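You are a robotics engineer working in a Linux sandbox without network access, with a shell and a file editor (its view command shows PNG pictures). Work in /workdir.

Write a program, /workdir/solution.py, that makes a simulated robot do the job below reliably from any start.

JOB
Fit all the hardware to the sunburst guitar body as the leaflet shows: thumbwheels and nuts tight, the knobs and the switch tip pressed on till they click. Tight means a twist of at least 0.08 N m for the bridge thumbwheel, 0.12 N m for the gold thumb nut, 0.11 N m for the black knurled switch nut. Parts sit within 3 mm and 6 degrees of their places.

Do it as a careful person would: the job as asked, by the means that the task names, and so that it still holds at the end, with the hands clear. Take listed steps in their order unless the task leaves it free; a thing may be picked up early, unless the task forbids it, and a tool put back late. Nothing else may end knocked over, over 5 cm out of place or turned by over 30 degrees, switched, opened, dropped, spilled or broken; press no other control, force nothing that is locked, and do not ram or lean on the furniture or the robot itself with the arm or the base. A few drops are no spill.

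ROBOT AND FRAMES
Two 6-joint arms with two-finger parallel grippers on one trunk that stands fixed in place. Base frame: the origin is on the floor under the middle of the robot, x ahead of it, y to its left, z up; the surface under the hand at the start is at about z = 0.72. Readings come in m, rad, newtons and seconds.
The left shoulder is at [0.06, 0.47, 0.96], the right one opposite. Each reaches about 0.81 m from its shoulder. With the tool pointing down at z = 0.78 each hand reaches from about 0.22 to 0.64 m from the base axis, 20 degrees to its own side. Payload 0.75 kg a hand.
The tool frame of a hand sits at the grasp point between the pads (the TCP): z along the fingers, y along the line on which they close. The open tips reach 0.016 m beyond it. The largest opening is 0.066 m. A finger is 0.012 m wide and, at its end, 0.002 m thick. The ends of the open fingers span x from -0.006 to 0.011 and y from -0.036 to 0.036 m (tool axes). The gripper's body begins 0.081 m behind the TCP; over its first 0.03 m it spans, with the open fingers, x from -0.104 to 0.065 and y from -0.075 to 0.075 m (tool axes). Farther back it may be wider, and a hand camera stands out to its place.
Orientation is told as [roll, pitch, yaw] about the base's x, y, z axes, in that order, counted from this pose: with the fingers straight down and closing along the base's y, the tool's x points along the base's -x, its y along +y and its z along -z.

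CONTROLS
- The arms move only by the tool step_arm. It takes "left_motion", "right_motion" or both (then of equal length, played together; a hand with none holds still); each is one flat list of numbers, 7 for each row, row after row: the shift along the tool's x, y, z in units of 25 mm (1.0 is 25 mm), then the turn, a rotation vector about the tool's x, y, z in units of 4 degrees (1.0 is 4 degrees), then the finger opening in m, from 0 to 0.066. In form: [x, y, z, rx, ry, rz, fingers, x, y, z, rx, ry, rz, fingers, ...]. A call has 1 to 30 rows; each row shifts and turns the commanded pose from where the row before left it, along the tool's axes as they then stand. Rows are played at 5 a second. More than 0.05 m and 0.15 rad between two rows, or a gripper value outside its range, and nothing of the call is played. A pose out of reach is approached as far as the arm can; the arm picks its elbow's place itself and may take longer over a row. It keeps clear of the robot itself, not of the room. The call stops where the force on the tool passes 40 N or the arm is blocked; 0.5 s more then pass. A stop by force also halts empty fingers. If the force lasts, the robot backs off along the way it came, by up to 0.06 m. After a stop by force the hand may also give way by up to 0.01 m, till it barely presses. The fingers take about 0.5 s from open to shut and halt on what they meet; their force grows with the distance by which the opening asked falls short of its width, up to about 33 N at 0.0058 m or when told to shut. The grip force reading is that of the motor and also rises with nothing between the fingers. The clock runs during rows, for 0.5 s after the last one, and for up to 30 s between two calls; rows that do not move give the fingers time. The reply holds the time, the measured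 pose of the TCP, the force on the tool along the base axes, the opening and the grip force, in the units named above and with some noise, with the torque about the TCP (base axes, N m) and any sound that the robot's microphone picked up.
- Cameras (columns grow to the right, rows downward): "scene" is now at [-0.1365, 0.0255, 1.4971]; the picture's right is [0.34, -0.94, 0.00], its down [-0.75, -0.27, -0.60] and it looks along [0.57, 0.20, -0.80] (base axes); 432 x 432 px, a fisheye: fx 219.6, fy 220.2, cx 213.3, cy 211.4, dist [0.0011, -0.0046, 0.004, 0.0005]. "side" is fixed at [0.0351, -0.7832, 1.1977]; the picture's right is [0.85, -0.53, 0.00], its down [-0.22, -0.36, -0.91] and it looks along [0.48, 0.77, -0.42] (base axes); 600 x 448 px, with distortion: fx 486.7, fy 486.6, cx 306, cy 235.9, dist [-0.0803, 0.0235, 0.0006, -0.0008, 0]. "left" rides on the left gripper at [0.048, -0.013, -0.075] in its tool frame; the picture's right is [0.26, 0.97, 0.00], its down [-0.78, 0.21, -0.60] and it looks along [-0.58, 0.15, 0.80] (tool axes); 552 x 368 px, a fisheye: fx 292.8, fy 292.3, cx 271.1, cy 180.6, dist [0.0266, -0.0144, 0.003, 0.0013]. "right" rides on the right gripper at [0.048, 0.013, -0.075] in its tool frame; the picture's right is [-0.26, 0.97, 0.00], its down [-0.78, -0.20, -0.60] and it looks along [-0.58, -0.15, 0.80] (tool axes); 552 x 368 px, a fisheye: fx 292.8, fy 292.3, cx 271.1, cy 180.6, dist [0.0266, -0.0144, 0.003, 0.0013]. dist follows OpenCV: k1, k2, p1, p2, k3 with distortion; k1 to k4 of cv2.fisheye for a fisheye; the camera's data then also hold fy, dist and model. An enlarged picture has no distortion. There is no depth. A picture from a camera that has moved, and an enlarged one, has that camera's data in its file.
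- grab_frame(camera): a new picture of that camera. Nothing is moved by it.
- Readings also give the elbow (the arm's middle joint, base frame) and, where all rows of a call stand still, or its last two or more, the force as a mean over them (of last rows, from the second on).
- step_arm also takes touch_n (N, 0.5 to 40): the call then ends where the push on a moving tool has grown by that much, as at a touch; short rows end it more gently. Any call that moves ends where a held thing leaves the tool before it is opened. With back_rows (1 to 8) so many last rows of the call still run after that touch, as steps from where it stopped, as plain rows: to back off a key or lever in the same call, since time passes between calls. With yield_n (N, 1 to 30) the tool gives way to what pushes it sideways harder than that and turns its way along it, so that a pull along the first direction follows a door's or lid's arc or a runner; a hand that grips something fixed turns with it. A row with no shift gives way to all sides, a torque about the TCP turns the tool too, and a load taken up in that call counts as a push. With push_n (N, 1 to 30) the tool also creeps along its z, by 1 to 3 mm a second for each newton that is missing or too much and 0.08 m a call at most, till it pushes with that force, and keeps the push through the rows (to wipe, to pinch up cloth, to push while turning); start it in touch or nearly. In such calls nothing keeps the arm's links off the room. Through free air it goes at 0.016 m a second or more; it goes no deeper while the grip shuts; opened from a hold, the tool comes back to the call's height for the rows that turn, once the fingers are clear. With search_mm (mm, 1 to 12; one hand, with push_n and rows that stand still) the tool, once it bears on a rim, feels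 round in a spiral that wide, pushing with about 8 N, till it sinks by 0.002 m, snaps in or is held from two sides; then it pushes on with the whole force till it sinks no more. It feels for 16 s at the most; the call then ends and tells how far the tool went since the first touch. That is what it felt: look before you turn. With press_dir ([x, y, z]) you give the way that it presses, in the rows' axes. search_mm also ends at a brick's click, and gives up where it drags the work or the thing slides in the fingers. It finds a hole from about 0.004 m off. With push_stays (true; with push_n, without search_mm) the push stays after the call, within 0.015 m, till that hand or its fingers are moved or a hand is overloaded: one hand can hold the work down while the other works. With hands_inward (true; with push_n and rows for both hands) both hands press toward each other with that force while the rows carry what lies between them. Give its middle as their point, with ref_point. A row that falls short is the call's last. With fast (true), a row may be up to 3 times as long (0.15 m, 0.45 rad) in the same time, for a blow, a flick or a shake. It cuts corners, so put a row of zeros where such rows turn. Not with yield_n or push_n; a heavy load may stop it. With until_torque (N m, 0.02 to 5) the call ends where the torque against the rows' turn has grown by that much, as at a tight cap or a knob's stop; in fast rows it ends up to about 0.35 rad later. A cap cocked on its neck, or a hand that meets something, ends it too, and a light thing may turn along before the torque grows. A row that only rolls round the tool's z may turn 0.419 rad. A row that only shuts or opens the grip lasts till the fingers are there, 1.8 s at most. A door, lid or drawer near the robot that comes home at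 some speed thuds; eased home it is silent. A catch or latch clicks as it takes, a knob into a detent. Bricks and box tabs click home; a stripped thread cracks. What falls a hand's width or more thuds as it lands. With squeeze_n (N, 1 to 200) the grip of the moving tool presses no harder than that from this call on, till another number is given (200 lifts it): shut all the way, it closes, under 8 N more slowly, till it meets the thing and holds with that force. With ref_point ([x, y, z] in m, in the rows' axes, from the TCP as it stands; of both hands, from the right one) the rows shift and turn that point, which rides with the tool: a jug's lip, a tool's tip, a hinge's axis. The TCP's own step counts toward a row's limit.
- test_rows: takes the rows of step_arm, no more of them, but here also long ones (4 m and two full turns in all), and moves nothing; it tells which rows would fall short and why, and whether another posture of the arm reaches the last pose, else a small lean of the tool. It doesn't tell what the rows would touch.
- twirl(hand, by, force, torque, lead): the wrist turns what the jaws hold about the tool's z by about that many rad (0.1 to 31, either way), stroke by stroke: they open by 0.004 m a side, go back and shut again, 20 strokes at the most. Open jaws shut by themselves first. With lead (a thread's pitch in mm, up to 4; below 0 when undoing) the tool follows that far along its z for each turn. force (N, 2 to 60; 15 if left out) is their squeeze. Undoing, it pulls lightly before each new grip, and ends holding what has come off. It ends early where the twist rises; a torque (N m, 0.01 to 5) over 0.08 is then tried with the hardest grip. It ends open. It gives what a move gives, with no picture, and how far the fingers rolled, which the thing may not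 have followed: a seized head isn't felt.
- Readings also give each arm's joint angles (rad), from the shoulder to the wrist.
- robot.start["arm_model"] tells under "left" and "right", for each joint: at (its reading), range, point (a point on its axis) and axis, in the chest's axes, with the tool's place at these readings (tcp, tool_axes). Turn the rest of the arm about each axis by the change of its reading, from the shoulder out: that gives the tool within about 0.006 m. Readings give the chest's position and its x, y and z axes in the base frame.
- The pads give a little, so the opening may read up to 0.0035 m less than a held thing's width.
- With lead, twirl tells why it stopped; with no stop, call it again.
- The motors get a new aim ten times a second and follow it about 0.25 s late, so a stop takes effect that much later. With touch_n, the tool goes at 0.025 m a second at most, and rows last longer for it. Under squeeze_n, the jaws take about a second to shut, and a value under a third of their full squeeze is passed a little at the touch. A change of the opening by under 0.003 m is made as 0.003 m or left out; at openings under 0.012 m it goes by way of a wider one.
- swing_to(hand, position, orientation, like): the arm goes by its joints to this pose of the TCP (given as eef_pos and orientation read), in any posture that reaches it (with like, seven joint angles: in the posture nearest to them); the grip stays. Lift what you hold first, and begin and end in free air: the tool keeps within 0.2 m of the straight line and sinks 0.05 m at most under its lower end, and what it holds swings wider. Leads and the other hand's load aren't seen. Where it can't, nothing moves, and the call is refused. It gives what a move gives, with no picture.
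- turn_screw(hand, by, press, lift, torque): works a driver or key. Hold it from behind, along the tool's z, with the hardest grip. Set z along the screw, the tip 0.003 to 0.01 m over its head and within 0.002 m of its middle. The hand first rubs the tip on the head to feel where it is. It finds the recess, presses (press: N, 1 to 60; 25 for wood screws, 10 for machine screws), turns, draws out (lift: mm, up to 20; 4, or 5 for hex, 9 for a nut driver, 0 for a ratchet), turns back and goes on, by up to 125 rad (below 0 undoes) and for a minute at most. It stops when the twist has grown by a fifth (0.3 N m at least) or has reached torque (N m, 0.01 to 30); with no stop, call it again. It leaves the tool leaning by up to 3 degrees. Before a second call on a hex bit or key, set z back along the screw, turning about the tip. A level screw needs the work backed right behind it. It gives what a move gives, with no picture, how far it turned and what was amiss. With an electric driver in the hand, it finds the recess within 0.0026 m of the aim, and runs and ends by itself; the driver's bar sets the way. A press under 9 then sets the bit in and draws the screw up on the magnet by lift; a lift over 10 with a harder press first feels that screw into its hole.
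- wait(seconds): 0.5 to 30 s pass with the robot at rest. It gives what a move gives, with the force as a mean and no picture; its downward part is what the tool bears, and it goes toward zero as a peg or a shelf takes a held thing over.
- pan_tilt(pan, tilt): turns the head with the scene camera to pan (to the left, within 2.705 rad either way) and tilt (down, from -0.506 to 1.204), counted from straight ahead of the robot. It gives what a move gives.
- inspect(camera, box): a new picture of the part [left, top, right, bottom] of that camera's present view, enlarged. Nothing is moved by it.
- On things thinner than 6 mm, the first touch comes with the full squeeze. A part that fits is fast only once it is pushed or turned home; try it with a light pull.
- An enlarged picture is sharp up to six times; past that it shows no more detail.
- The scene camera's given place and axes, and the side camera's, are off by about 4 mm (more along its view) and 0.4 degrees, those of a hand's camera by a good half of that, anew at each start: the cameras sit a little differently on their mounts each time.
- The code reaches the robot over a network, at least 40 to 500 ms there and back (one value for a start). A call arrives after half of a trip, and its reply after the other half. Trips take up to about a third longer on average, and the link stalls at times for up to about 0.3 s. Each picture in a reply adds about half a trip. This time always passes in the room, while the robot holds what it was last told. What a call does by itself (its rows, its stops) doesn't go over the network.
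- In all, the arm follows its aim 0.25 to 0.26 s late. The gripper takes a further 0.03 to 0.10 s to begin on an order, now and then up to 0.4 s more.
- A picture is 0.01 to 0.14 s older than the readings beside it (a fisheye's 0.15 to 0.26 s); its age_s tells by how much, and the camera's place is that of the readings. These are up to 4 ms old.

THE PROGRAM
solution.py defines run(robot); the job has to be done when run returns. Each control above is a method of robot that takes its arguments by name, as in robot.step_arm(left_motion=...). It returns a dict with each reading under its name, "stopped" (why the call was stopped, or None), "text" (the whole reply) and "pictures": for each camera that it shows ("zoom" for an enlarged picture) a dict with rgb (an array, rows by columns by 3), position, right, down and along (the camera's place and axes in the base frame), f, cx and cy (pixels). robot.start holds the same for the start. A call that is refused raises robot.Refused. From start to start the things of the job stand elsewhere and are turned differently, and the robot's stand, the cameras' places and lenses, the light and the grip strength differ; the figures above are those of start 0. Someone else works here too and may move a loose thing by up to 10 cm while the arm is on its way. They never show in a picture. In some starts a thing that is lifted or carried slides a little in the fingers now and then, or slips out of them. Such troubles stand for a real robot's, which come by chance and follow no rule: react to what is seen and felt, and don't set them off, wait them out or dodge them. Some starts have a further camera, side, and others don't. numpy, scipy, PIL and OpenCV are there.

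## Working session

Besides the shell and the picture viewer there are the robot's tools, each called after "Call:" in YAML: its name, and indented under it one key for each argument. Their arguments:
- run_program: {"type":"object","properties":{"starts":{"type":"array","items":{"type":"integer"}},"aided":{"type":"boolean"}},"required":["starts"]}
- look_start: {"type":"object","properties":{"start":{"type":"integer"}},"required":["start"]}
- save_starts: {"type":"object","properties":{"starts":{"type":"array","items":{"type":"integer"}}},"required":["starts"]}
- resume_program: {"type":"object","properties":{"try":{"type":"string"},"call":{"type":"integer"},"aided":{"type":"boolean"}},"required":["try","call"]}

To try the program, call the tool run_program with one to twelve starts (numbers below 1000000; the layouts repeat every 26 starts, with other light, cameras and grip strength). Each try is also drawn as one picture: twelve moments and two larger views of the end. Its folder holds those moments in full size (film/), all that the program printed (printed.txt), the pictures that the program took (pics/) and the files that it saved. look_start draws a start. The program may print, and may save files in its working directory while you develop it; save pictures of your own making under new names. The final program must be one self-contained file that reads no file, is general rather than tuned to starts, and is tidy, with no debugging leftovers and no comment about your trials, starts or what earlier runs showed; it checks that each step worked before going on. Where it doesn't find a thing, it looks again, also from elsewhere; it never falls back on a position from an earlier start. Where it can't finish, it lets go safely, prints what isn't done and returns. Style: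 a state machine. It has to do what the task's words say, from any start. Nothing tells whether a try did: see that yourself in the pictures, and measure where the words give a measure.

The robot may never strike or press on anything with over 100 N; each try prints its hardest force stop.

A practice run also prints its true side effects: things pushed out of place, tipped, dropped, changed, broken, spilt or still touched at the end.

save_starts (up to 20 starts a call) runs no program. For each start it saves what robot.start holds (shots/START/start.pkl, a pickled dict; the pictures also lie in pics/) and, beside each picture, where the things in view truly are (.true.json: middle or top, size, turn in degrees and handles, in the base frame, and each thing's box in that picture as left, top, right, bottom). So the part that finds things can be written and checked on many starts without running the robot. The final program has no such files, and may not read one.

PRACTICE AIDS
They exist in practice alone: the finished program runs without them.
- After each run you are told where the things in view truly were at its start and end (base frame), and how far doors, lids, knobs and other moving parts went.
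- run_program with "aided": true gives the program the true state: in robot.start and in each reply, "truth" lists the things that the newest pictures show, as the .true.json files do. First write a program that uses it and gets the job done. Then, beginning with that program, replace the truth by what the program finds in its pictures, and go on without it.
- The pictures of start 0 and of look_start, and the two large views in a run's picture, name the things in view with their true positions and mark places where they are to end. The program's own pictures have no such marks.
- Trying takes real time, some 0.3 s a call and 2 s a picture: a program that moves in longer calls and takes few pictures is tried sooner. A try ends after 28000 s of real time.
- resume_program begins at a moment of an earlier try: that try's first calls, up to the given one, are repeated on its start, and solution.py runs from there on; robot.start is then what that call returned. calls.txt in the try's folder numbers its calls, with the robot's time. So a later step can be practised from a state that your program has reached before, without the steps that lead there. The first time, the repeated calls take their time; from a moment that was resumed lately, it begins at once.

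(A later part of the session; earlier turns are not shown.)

```bash
cd /workdir; ls; wc -l src/*.py; cat src/k_handle.py
```

```text
dev
pics
runs
shots
solution.py
src
start0
    16 src/a_head.py
   134 src/b_geometry.py
   184 src/c_shape.py
   297 src/d_models.py
   266 src/e_vision.py
   259 src/f_world.py
   146 src/g_arm.py
   235 src/h_find.py
    71 src/i_survey.py
   261 src/j_plan.py
   218 src/k_handle.py
   304 src/l_job.py
    76 src/y_debug.py
  2467 total


# ---------------------------------------------------------------- handling

CLEARANCE, TWIST, HARDEST_PUSH = 0.042, 0.2, 30.0
HELD = (spread(0.08, 0.15), spread(np.array([1.5, 0.4, 1.5]), np.array([1.5, 5, 1.5])),
        spread(np.array([4, 0.6, 4]), np.array([3, 14, 3])))
SEATED = (spread(0.1, 0.1), spread(np.array([0.7, 0.7, 3]), 2), spread(4, 8))


def travel(arm, goal, opening=None):
    """Goes to a pose by way of a height at which the hand and its load clear everything."""
    world, here = arm.world, arm.aimed()
    way = apart(here, goal)
    if np.linalg.norm(way[:2]) > 0.02 or np.linalg.norm(way[3:]) > 0.25:
        points = np.vstack([finger_points(60), HAND_CORNERS] + [
            carry(part.local, part.kind.corners) for part in world.parts if part.parent == arm.side])
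        up, over = (raised(T, max(0.0, world.body()[2, 3] + CLEARANCE - carry(T, points)[:, 2].min())) for T in (here, goal))
        path = arm.line(up) if up[2, 3] > here[2, 3] + 2 * MM else []
        arm.play(path + arm.sweep(raised(over, 8 * MM), up), opening)
    arm.go(goal, 0.02, opening=opening, rest=1)


def rise(arm):
    arm.go(raised(arm.tool(), HOVER), 0.012, rest=1)


def look(arm, points=None, jumps=()):
    """Takes a picture, enlarged round the points if there are any, and updates the world from it."""
    world = arm.world
    box = None if points is None else zoom_box(world, arm.side, arm.tool() @ world.lens(arm.side), points, 110, 1.25)
    return world.take_in(arm.picture(box), jumps)


def around(world, part, *points):
    """The corners of a part, and some room round further points."""
    return np.vstack([carry(world.pose_of(part), part.kind.corners)] + [ball(point, 0.02) for point in points])


def vantage(arm, point, distance, bearing):
    """A pose from which a hand's camera sees a point between the fingers: steeply, and about along a bearing."""
    lens = arm.world.mount[arm.side][:3, 3]
    back = shift(*-(lens + distance * unit(np.array([-0.36, -lens[1] / 0.091, 1]))))
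    turns, tilts = np.mgrid[-180:180:15, -17:44:12].reshape(2, -1)
    poses = np.array([hand_pose(point, bearing + turn * DEG, tilt * DEG) for turn, tilt in zip(turns, tilts)]) @ back
    costs = 0.3 * posture_costs(arm, poses) + ((tilts + 17) / 20) ** 2 + (turns / 70) ** 2
    room = Room(arm.world, point)
    return next((poses[i] for i in np.argsort(costs) if costs[i] + room.cost(arm, poses[i], OPEN) < BLOCKED), None)


def take_tile(arm, T, point):
    """Goes to a pose and takes an enlarged picture round a point, to search for parts in."""
    world = arm.world
    travel(arm, T, OPEN)
    look(arm)
    view = arm.picture(zoom_box(world, arm.side, arm.tool() @ world.lens(arm.side), [point], 240))
    trace("TAG", view.number, "tile", point * 1e3)  #D
    world.take_in(view)
    return Tile(world, view)


def aligned(kind, T, like):
    """The pose T of a part, spun about its axis as near to another pose as its symmetry allows."""
    turn = heading(inv(T) @ like)
    return T @ pose(rot_z(turn if kind.round else math.pi * round(turn / math.pi)))


def see_lying(arm, part):
    """Looks closely at a loose part; tells whether it lies about where it did."""
    world, T = arm.world, arm.world.pose_of(part)
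    level = abs(part.kind.leans - lean(T)).min() < 5 * DEG
    jumps = [at_rest(T, sideways, turn) + spread(0.3, 0.2 if level else 3) for sideways, turn in ((0.1, 0.1), (3, 5), (9, 18))]
    seen = look(arm, around(world, part, carry(T, part.kind.middle)), jumps)
    trace("LYING", part.kind.name, part.parent, seen, part.quality, apart(T, world.pose_of(part)) * 1e3)  #D
    return seen and part.quality > (0.42 if part.parent == "board" else 0.3)


def see_held(arm, part, *points):
    """Looks at a held part, and gives its height above the body."""
    world = arm.world
    if not look(arm, around(world, part, *points), HELD):
        raise Mishap("the part is not seen in the fingers")
    note_status(world, part)  #D
    return (inv(world.body()) @ world.pose_of(part))[2, 3]


def close_in(arm, part, goal):
    """Lowers the open fingers round a part, to the pose that goal() gives, looking on the way."""
    for height in (8 * MM, 0, 0, 0):
        arm.go(raised(goal(), height), 0.008, rest=1)
        look(arm, around(arm.world, part), SEATED[:2])
        miss = apart(goal(), arm.tool())[:3]
        trace("grasp miss", miss * 1e3)  #D
        if np.linalg.norm(miss) < 1.6 * MM and abs(miss[2]) < 1.0 * MM:
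            return
    if np.linalg.norm(miss) > 2.5 * MM:
        raise Mishap("the fingers do not get round the part")


def take_hold(arm, part, grasp):
    """Shuts the fingers on a part, which squares it to their faces, and follows it in the hand from then on."""
    world, kind, tool = arm.world, part.kind, grasp.tool
    miss = apart(np.eye(4), inv(arm.tool()) @ aligned(kind, world.pose_of(part), arm.tool() @ inv(tool)) @ tool)
    arm.close_on(grasp.width, min(grasp.width, kind.grip_width))
    if grasp.skew:
        skews = np.linspace(0, grasp.skew, 12)
        tool = pose(rot_z(np.interp(arm.gap + MM, skewed_width(kind, skews), skews) - grasp.skew)) @ tool
    part.parent, part.local = arm.side, nudge(miss * (1, 0, 1, 0, 1, 0)) @ inv(tool)
    world.track(part, spread(np.array([0.8, 0.5, 0.8]), np.array([1.5, 2.5, 8 if grasp.skew else 1.5])))


def set_down(arm, part, parent, hold):
    """Sets a held part down in the pose of a hold, and lets go."""
    world = arm.world

    def goal(height):
        T = world.frame(parent) @ hold.pose @ inv(part.local)
        tips = carry(T, finger_points(round(hold.gap / MM)))
        return raised(T, max(height, (world.support(tips) - tips[:, 2]).max()))

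    travel(arm, goal(HOVER))
    look(arm)
    arm.go(goal(7 * MM), 0.01, rest=1)
    look(arm, None, HELD)
    arm.go(goal(0.0), 0.004, rest=1, touching=True)
    part.parent, part.local, world.tracked = parent, hold.pose, None
    arm.let_go(hold.gap)
    rise(arm)


def wiggle(arm, start, radius, depth):
    """Joint angles that circle ever wider round a pose of the tool as they sink, and end in the middle."""
    shares = np.linspace(0, 1, 13)[1:]
    radii = np.where(shares < 1, radius * np.minimum(1, 0.35 + 1.7 * shares), 0)
    return [arm.joints_for(shift(r * math.cos(15.6 * s), r * math.sin(15.6 * s), -depth * s) @ start)
            for r, s in zip(radii, shares)]


def insert(arm, part, step, turn):
    """Feeds a held part onto its seat and slides it down as far as it goes without force."""
    world = arm.world
    goal = lambda z: world.body() @ step.place(z, turn) @ inv(part.local)
    height = lambda: see_held(arm, part, carry(world.body(), step.place(max(step.final, 0))[:3, 3]))
    aside = world.body()[:3, 1] * -math.copysign(step.aside, goal(0)[:3, 0] @ world.body()[:3, 1])
    travel(arm, shift(*aside) @ goal(step.entry + 20 * MM))
    if not look(arm):
        raise Mishap("the body is not seen")
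    height()
    arm.go(goal(step.entry + 7 * MM), 0.008, rest=1)
    height()
    for _ in range(6):
        arm.go(goal(step.entry + 2.5 * MM), 0.003, rest=1)
        height()
        if step.shallow:
            arm.go(goal(step.release - MM), 0.0015, rest=1, touching=True)
            if height() < step.entry + MM and step.offset(inv(world.body()) @ world.pose_of(part)) < 0.7 * MM:
                return
        else:
            touch = goal(step.entry - 1.5 * MM)
            arm.play(arm.line(touch, 0.0015) + wiggle(arm, touch, 1.6 * MM, 2 * MM), rest=1, touching=True)
            if height() < step.entry - 1.7 * MM:
                break
    else:
        raise Mishap("the part does not find its seat")
    for z in ((step.entry + step.release) / 2 - 2 * MM, step.release - 0.5 * MM, step.release - 2 * MM):
        arm.go(goal(z), 0.003, rest=1, touching=True)
        if height() < step.release + MM:
            break


def press(arm, step):
    """Pushes the gripped part down by little steps until it clicks, then eases off; tells whether it did click."""
    clicked, start = lambda: "snap" in arm.heard or "click" in arm.heard, arm.aimed()
    for depth in np.arange(2, 15, 1.3) * MM:
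        if not clicked() and arm.force[2] < HARDEST_PUSH:
            arm.go(raised(start, -depth), 0.002, rest=1, touching=True)
    arm.go(raised(start, arm.tool()[2, 3] - start[2, 3]), 0.003, touching=True)
    return clicked()


def arc(arm, step, tool, bearings, heights, pace=8 * DEG):
    """Joint angles that take a grasp round a seat's axis, between two bearings and two heights."""
    rows = math.ceil(abs(bearings[1] - bearings[0]) / pace)
    return [arm.joints_for(arm.world.body() @ step.place(z, bearing) @ tool)
            for bearing, z in np.linspace(*np.array([bearings, heights]).T, rows + 1)[1:]]


def stroke(arm, step, tool, bearings, z):
    """Turns the gripped part from one bearing toward the other; gives the angle turned and whether it went stiff."""
    lead = step.pitch * (bearings[1] - bearings[0]) / (2 * math.pi)
    stiff = arm.play(arc(arm, step, tool, bearings, (z, max(z + lead, step.final - MM))), touching=True, until_torque=TWIST)
    reached = heading(inv(arm.world.body()) @ arm.tool() @ inv(tool))
    middle = sum(bearings) / 2
    return bearings[0] - middle - wrap(reached - middle), stiff


def screw_down(arm, part, step, hold):
    """Turns a gripped nut, stroke by stroke, until it stands at the end of its thread and stays stiff."""
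    world, tool, (first, last) = arm.world, hold.grasp.tool, hold.bearings
    upright = tool[2, 2] < -0.98
    z = mark = part.local[2, 3]
    stops = idle = 0
    while True:
        turned, stiff = stroke(arm, step, tool, hold.bearings, z - (0.3 * MM if idle < 4 else 1.5 * MM))
        arm.let_go(hold.gap)
        back = arc(arm, step, tool, (first - turned, first), (z + 0.3 * MM,) * 2, (18 if upright else 8) * DEG)
        arm.play(back, rest=1, fast=bool(upright))
        part.local = step.place(z if stiff else max(z - 0.7 * step.pitch * turned / (2 * math.pi), step.final))
        world.track(part, spread(np.array([0.15, 0.15, 0.8]), 0.3))
        look(arm, around(world, part, carry(world.body(), part.local[:3, 3])), SEATED[:2])
        z = part.local[2, 3]
        stops = (stops + 1 if turned < 35 * DEG else 1) if stiff else 0
        mark, idle = (z, 0) if z < mark - 0.4 * MM else (mark, idle + turned + 0.2)
        trace("STROKE turned", turned / DEG, "stiff", stiff, "z %.2f" % (z / MM), (part.local[:2, 3] - step.at) * 1e3, "idle", idle, "q", part.quality)  #D
        if stops >= 3 or idle > 12:
            return z < step.final + 1.8 * MM
        arm.go(world.body() @ step.place(z, first) @ tool, 0.003)
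        arm.close_on(hold.grasp.width)
```

```bash
cd /workdir; cat src/l_job.py; cat src/y_debug.py
```

```text
# ---------------------------------------------------------------- the job

class Step:
    """One part to fit. Its underside meets the seat at entry, slides to release, and is home at final (mm)."""

    def __init__(self, name, at, entry, release, final=None, pitch=0.0, aside=0.0):
        self.kind, self.at, self.pitch, self.aside = KINDS[name], np.array(at) * MM, pitch * MM, aside * MM
        self.entry, self.release, self.final = entry * MM, release * MM, (release if final is None else final) * MM
        self.clicks, self.shallow = name.endswith(("knob", "tip")), entry - release < 3
        self.turns = (self.release - self.final) / self.pitch if pitch else 0

    def place(self, z, turn=0.0):
        return pose(rot_z(turn), (*self.at, z))

    def offset(self, T):
        return np.linalg.norm(T[:2, 3] - self.at)

    def square(self, T):
        """Whether a pose on the body is over the seat, upright and turned the right way."""
        turned = not self.kind.round and abs(wrap(heading(T), math.pi)) > 5 * DEG
        return self.offset(T) < 2.8 * MM and lean(T) < 5 * DEG and not turned


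STEPS = (*(Step("thumbwheel", at, 21.1, 4.2, 1.8, pitch=0.75) for at in POSTS),
         Step("tailpiece", (0, STUDS[0][1]), 22.1, 3.0, aside=28),
         Step("bridge", (0, POSTS[0][1]), 21.1, 8.0, aside=28),
         *(Step("thumb nut", at, 22.1, 22.1, 14.7, pitch=1.0) for at in STUDS),
         *(Step(name, cavity[:2], 0, -CAVITY_DEPTH)
           for name, cavity in zip(("black pickup", "copper coil", "cream pickup"), CAVITIES)),
         *(Step("pickup ring", cavity[:2], 12.7, 0) for cavity in (CAVITIES[0], CAVITIES[2])),
         Step("coil cover", (0, 0), 12.4, 0),
         *(Step(name, at, 13.2, 4.9, 2.4) for name, at in zip(("amber knob",) * 2 + ("black knob",) * 2, POTS)),
         Step("jack", JACK_HOLE, 0, -18),
         Step("washer", SWITCH, 9.1, 3.0, 0),
         Step("switch nut", SWITCH, 9.1, 7.4, 1.6, pitch=1.0),
         Step("switch tip", SWITCH, 23.1, 14.0, 10.0))

State = enum.Enum("State", "SURVEY NEXT PLAN SEARCH PICK CARRY INSERT PRESS RELEASE CHECK REGRIP SCREW RECOVER GIVE_UP DONE")


class Job:
    """The state machine. Each state is the method of its name, which gives the state that follows."""

    TRIES = 14

    def __init__(self, robot):
        self.world = World(robot.start)
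        self.arms = [Arm(robot, self.world, side) for side in SIDES]
        self.head, self.arm, self.steps = Head(robot, self.world), self.arms[0], list(STEPS)
        self.step = self.part = self.route = self.hold = self.last_seen = None
        self.tries, self.fastened, self.felt = 0, False, False
        self.steps = dev_steps(self.steps)  #D

    def run(self):
        state = State.SURVEY
        while state is not State.DONE:
            self.tries += state in (State.PICK, State.SEARCH, State.REGRIP, State.RECOVER)
            if self.tries > self.TRIES:
                state = State.GIVE_UP
            note_state(self, state)  #D
            try:
                state = getattr(self, state.name.lower())()
            except (Mishap, ValueError, IndexError, cv2.error) as mishap:
                print("%s: %s" % (self.step.kind.name if self.step else "survey", mishap))
                note_mishap(self, state, mishap)  #D
                state = State.DONE if state is State.GIVE_UP else State.RECOVER

    def use(self, arm):
        """Makes an arm the working one, after parking the other."""
        if arm is not self.arm:
            travel(self.arm, park_pose(self.arm))
        self.arm = arm
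        return arm

    def tiles(self, spots, distance):
        """Pictures round points, each taken by the nearer arm and turned by an angle from its bearing."""
        tiles = []
        for point, turn in spots:
            for arm in sorted(self.arms, key=lambda arm: np.linalg.norm(arm.chain.shoulder - point)):
                T = vantage(arm, point, distance, arm.bearing(point) + turn * DEG)
                if T is not None:
                    tiles.append(take_tile(self.use(arm), T, point))
                    break
        return tiles

    def scan(self, spots, distance, kinds):
        tiles = self.tiles(spots, distance)
        if tiles:
            take_stock(self.world, tiles, kinds)
            take_stock(self.world, tiles, doubtful(self.world), thorough=True)
        note_stock(self.world)  #D

    def examine(self, kind):
        """Looks closely, from two sides, at each find of a kind that is unsure or does not stand upright."""
        world = self.world
        for _ in range(3):
            unsure = [part for part in world.loose(kind) if not part.find.examined
                      and (part.find.quality < SURE or lean(part.local) > 10 * DEG)]
            if unsure:
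                point = carry(world.pose_of(unsure[0]), kind.middle)
                self.scan([(point, -70), (point, 70)], 0.22, [kind])
                for part in world.loose(kind):
                    part.find.examined |= np.linalg.norm(world.pose_of(part)[:3, 3] - point) < 0.04

    def survey(self):
        world = self.world
        for arm in self.arms:
            arm.play(arm.sweep(park_pose(arm)))
        world.take_in(self.head.turn_to(world.body()[:3, 3]))
        world.take_in(self.head.picture(carry(world.board(), np.c_[box_core(200, 250), np.zeros(4)] * MM)))
        for arm in self.arms:
            if not calibrate(self.use(arm)):
                raise Mishap("the %s hand does not see the body" % arm.side)
        rows = ((0.12, 0.34), (0.03, 0.38), (-0.06, 0.34), (-0.15, 0.38))
        spots = [(carry(world.board(), np.array([x, side * y, 0])), 0) for side in (-1, 1) for x, y in rows]
        self.last_seen = spots[1][0]
        self.scan(spots, 0.33, list(KINDS.values()))
        return State.NEXT

    def next(self):
        if not self.steps:
            self.park()
            print("All the hardware is fitted.")
            return State.DONE
        self.step, self.part, self.tries, self.fastened, self.felt = self.steps.pop(0), None, 0, False, False
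        self.world.loosen("body", (0.7 * MM, 0.7 * MM, 0.25 * DEG))
        return State.PLAN

    def plan(self):
        if self.part not in self.world.parts:
            self.examine(self.step.kind)
        parts = [self.part] if self.part in self.world.parts else self.world.loose(self.step.kind)
        for self.part in sorted(parts, key=lambda part: (part.parent != "body", lean(part.local) > 10 * DEG)):
            self.route = Route(self.world, self.arms, self.part, self.step)
            self.hold = self.route.first_hold()
            note_plan(self)  #D
            if self.hold:
                return State.PICK
        return State.SEARCH

    def search(self):
        """Looks for the part where it was last seen, then ever farther from there, then from other sides."""
        world, kind = self.world, self.step.kind
        if self.part in world.parts:
            self.last_seen = carry(world.pose_of(self.part), kind.middle)
            world.parts.remove(self.part)
        self.part = world.tracked = None
        near = np.r_[self.last_seen[:2], world.support(self.last_seen[None])]
        batches = [[(near + (0.03, 0, 0), -50), (near - (0.03, 0, 0), 50)]]
        for turn, xs, ys in ((0, (0.11, -0.02, -0.15), np.arange(-2, 3) * 0.18), (80, (0.16, 0.04, -0.08, -0.2), np.arange(-3, 4) * 0.17)):
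            grid = carry(world.board(), np.array([(x, y, 0) for x in xs for y in ys]))
            grid[:, 2] = world.support(grid)
            grid = grid[np.argsort(np.linalg.norm(grid - near, axis=1))]
            batches += [[(point, turn) for point in sorted(grid[i:i + 4], key=lambda p: p[1])] for i in range(0, len(grid), 4)]
        for batch in batches:
            self.scan(batch, 0.31, [kind])
            self.examine(kind)
            if sum(part.kind is kind for part in world.parts) == COUNTS[kind.name]:
                break
        return State.PLAN if world.loose(kind) else State.GIVE_UP

    def pick(self):
        world, part, hold = self.world, self.part, self.hold
        arm, planned = self.use(hold.arm), lambda: world.frame(part.parent) @ hold.pose
        found = lambda: aligned(part.kind, world.pose_of(part), planned())
        self.last_seen, self.fastened, self.felt = found()[:3, 3], False, False
        travel(arm, raised(planned() @ hold.grasp.tool, HOVER), hold.gap)
        look(arm)
        world.track(part, at_rest(found(), 2.5, 4))
        if not see_lying(arm, part):
            return State.SEARCH
        moved = apart(planned(), found())
        if np.linalg.norm(moved[:3]) > 5 * MM or np.linalg.norm(moved[3:]) > 10 * DEG:
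            return State.PLAN
        close_in(arm, part, lambda: found() @ hold.grasp.tool)
        take_hold(arm, part, hold.grasp)
        rise(arm)
        return State.CARRY

    def carry(self, set_down_only=False):
        arm, part, planned = self.arm, self.part, self.hold.grasp
        see_held(arm, part)
        trace("HELD", arm.gap * 1e3, apart(inv(planned.tool), part.local) * 1e3, part.quality)  #D
        way = (self.route.next_stop(arm, Grasp(inv(part.local), planned.width, exact=planned.exact), set_down_only)
               or self.route.next_stop(arm, planned, True))
        if way is None:
            return State.GIVE_UP
        stop, self.hold = way
        trace("WAY", "goal" if stop.step else stop.parent, self.hold.cost, stop.to_go, self.hold.pose[:3, 3] * 1e3)  #D
        if stop is self.route.goal:
            return State.INSERT
        set_down(arm, part, stop.parent, self.hold)
        return State.PLAN

    def insert(self):
        arm, part, step = self.arm, self.part, self.step
        arm.heard = ""
        insert(arm, part, step, heading(self.hold.pose))
        tool = inv(part.local)
        self.world.track(part, spread(np.array([0.4, 0.4, 1.5]), 1), "body")
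        if step.pitch:
            stroke(arm, step, tool, self.hold.bearings, min(part.local[2, 3], step.release) - 1.5 * MM)
        return State.PRESS if step.clicks else State.RELEASE

    def press(self):
        self.fastened = press(self.arm, self.step)
        return State.RELEASE

    def release(self):
        self.arm.let_go(self.hold.gap)
        rise(self.arm)
        return State.CHECK

    def check(self):
        """Looks at the part on its seat, and decides whether it is home, needs more work, or has to be taken again."""
        world, arm, part, step = self.world, self.arm, self.part, self.step
        look(arm)
        world.track(part, spread(np.array([0.5, 0.5, 2]), 1))
        seen = look(arm, around(world, part, carry(world.body(), step.place(max(step.final, 0))[:3, 3])), SEATED)
        note_check(self, seen)  #D
        if not seen and not self.felt:
            return State.REGRIP
        height, fastening = part.local[2, 3] - step.final, step.pitch or step.clicks
        if not step.square(part.local) or part.local[2, 3] > step.entry + 1.5 * MM:
            return State.PLAN
        if fastening and not self.fastened:
            return State.REGRIP
        if height > (3.5 if fastening else 2.5) * MM:
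            return State.PLAN
        part.fitted, part.local, world.tracked = True, step.place(step.final), None
        print("Fitted: %s" % step.kind.name)
        return State.NEXT

    def regrip(self):
        """Grips the part where it sits on its seat, to turn it, to press it or to feel that it is there."""
        world, part, step = self.world, self.part, self.step
        stop = Stop(world, part, "body", step.place(min(part.local[2, 3], step.release) if step.pitch else part.local[2, 3]), step)
        holds = [hold for arm in self.arms for hold in stop.holds(arm, grasps_of(part.kind))]
        hold = min(holds, key=lambda hold: hold.cost + (hold.grasp.handicap + 0.5 * (hold.arm is not self.arm) if hold.arm else 0))
        if hold.arm is None:
            return State.SEARCH
        arm, self.hold = self.use(hold.arm), hold
        note_plan(self)  #D
        goal = lambda: world.body() @ step.place(part.local[2, 3], heading(hold.pose)) @ hold.grasp.tool
        travel(arm, raised(goal(), HOVER), hold.gap)
        look(arm)
        close_in(arm, part, goal)
        arm.heard = ""
        arm.close_on(hold.grasp.width)
        self.felt = True
        return State.RELEASE if self.fastened else State.SCREW if step.pitch else State.PRESS if step.clicks else State.RELEASE

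    def screw(self):
        self.fastened = screw_down(self.arm, self.part, self.step, self.hold)
        if self.fastened:
            return State.RELEASE
        rise(self.arm)
        return State.PLAN

    def recover(self):
        """Gets clear after a mishap, and finds out where the part is."""
        world, arm, part = self.world, self.arm, self.part
        if self.step is None:
            return State.SURVEY
        held = part in world.parts and part.parent == arm.side
        if held and arm.holds():
            rise(arm)
            world.loosen("body", (2 * MM, 2 * MM, 0.7 * DEG))
            look(arm)
            if look(arm, around(world, part), HELD):
                return State.CARRY
            self.put_aside()
            return State.SEARCH
        if held:
            world.track(part, spread(3, 8), "body")
        arm.let_go(max(arm.opening, arm.gap + 8 * MM, self.step.kind.grip_width + 6 * MM))
        rise(arm)
        on_seat = part in world.parts and part.parent == "body" and self.step.offset(part.local) < 4 * MM
        return State.CHECK if on_seat and not self.felt else State.SEARCH

    def put_aside(self):
        way = self.route.next_stop(self.arm, self.hold.grasp, True)
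        if way:
            set_down(self.arm, self.part, way[0].parent, way[1])

    def park(self):
        for arm in self.arms:
            travel(arm, park_pose(arm))

    def give_up(self):
        print("Not done: " + ", ".join(step.kind.name for step in [self.step] + self.steps if step))
        if self.part and self.part.parent == self.arm.side:
            self.put_aside()
        self.arm.let_go(max(self.arm.opening, self.arm.gap + 6 * MM))
        rise(self.arm)
        if dev_go_on(self): return State.NEXT  #D
        self.park()
        return State.DONE


def run(robot):
    Job(robot).run()
import pickle, time, os
np.set_printoptions(precision=1, suppress=True, linewidth=220)
_log = [None]
def _fmt(v):
    if isinstance(v, (float, np.floating)): return "%.3g" % v if abs(v) < 100 else "%.0f" % v
    if isinstance(v, (list, tuple)): return "(" + " ".join(_fmt(u) for u in v) + ")"
    return str(v)
def trace(*a):
    if _log[0] is None: _log[0] = open("log.txt", "a", buffering=1)
    print(*[_fmt(v) for v in a], file=_log[0])
_KNOWN = ("clock", "left_", "right_", "chest", "head pan")
def extra(reply):
    return " | ".join(l for l in reply["text"].split("\n") if l.strip() and not l.startswith(_KNOWN) and "joints allow" not in l and not l.startswith(("stops so far", "stopped")))
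_count = [0]
def keep_picture(view, world, tag=""):
    _count[0] += 1; view.number = _count[0]
    trace("picture", view.number, view.camera, float(view.focus[0]), tag)
    os.makedirs("v", exist_ok=True)
    d = {k: v for k, v in view.__dict__.items() if k not in ("smooth", "maps", "rgb")}
    d["png"] = cv2.imencode(".png", view.rgb, [cv2.IMWRITE_PNG_COMPRESSION, 1])[1]
    d["all_joints"] = dict(world.joints); d["tracked"] = world.parts.index(world.tracked) if world.tracked in world.parts else None
    parts = [{k: (v.name if k == "kind" else v) for k, v in p.__dict__.items() if k != "find"} for p in world.parts]
    pickle.dump((d, world.x, world.cov, world.mount, None, parts, tag), open("v/%04d.pkl" % view.number, "wb"))
def overlay(sights, x, scale=1):
    im = np.ascontiguousarray(sights[0].view.rgb.copy())
    im = (255 * (im / 255.) ** .75).astype(np.uint8)
    if scale != 1: im = cv2.resize(im, None, fx=scale, fy=scale, interpolation=cv2.INTER_CUBIC)
    for s in sights:
        uv = s.edges(s.place(x))[1]
        for u in (uv + .5) * scale - .5: cv2.circle(im, tuple(int(round(c * 8)) for c in u), 6, (0, 255, 0), -1, cv2.LINE_AA, 3)
    return im
def show(sights, x, tag=""):
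    if not sights: return
    im = overlay(sights, x); n = getattr(sights[0].view, "number", 0)
    cv2.putText(im, "%d %s %s" % (n, tag, " ".join("%.2f" % s.match for s in sights)), (3, 14), 0, .5, (0, 255, 255), 1)
    os.makedirs("o", exist_ok=True); cv2.imwrite("o/%04d_%s.jpg" % (n, tag.replace(" ", "_")), im[..., ::-1], [cv2.IMWRITE_JPEG_QUALITY, 88])
def note_update(world, sights, doubt, x):
    s = sights[0]; a, b = s.place(world.x), s.place(x); c = inv(a)[:3, :3]
    p = getattr(s, "pivot", a[:3, 3]); moved = carry(b @ inv(a), p) - p
    names = {id(world.body_shape): "body", id(world.board_shape): "board", id(world.fittings): "fit"}
    trace("  update", getattr(s.view, "number", 0), "doubt", doubt, " ".join("%s %.2f/%d" % (names.get(id(t.shape), "part"), t.match, t.length) for t in sights), "by", c @ moved * 1e3, rotvec(inv(a) @ b) / DEG)
def experiment():
    return int(os.getcwd().rsplit("start", 1)[1])
def note_play(arm, reply, n, touching, options):
    trace(arm.side[0].upper(), "t", reply["clock"], "rows", n, "touch" if touching else "miss", apart(arm.aimed(), arm.tool()) * 1e3, "F", arm.force, "Mz %.2f" % arm.moment[2], "gap", arm.gap * 1e3, (reply["stopped"] or "")[:150], options or "", extra(reply))
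import traceback
GROUPS = {"A": ("thumbwheel", "bridge"), "B": ("tailpiece", "thumb nut"), "C": ("black pickup", "copper coil", "cream pickup", "pickup ring", "coil cover"),
          "D": ("amber knob", "black knob", "jack"), "E": ("washer", "switch nut", "switch tip")}
def dev_steps(steps):
    want = DEV.get(experiment())
    if want is None: return steps
    if isinstance(want, str): return [s for s in steps if any(s.kind.name in GROUPS[g] for g in want)]
    return [steps[i] for i in want]
def dev_go_on(job):
    job.tries = 0
    if job.part and job.part.parent in SIDES: job.world.parts.remove(job.part)
    return job.step is not None
_t0 = time.time()
def note_state(job, state):
    trace("STATE", state.name, job.step.kind.name if job.step else "", "tries", job.tries, "real", time.time() - _t0, "cpu", time.process_time(), "pic", _count[0])
def note_mishap(job, state, mishap):
    trace("MISHAP", state.name, mishap)
    if not isinstance(mishap, Mishap): traceback.print_exc(); trace(traceback.format_exc())
def note_status(world, part):
    T = inv(world.body()) @ world.pose_of(part); at = min((s.at for s in STEPS if s.kind is part.kind), key=lambda a: np.linalg.norm(a - T[:2, 3]))
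    trace("STATUS xyz", (T[:3, 3] - (*at, 0)) * 1e3, "axis", T[:2, 2] / DEG, "yaw", wrap(heading(T), math.pi) / DEG, "q", part.quality)
def note_stock(world):
    trace("STOCK", len(world.parts), "; ".join("%s %s %s %d q%.2f" % (p.kind.name, p.parent[:3], np.round(p.local[:3, 3] * 1e3).astype(int), lean(p.local) / DEG, p.find.quality) for p in world.loose() if p.find.quality < 0.62 or lean(p.local) > 0.1 or p.parent == "body"))
def note_plan(job):
    h = job.hold
    if not h: return trace("PLAN none", job.part.local[:3, 3] * 1e3)
    trace("PLAN", job.part.kind.name, h.arm.side, "from", job.part.parent, job.part.local[:3, 3] * 1e3, "lean", lean(job.part.local) / DEG, "cost", h.cost, getattr(job.route, "cost", 0), "tilt", math.acos(-h.grasp.tool[2, 2]) / DEG, "exact", h.grasp.exact, "skew", h.grasp.skew / DEG, "gap", h.gap * 1e3, "arc", 0 if h.bearings is None else (h.bearings[0] - h.bearings[1]) / DEG)
def note_check(job, seen):
    T = job.part.local
    trace("CHECK", job.step.kind.name, "seen", seen, "q", job.part.quality, "xyz", (T[:3, 3] - (*job.step.at, 0)) * 1e3, "axis", T[:2, 2] / DEG, "yaw", wrap(heading(T), math.pi) / DEG, "fastened", job.fastened)
DEV = {}
```

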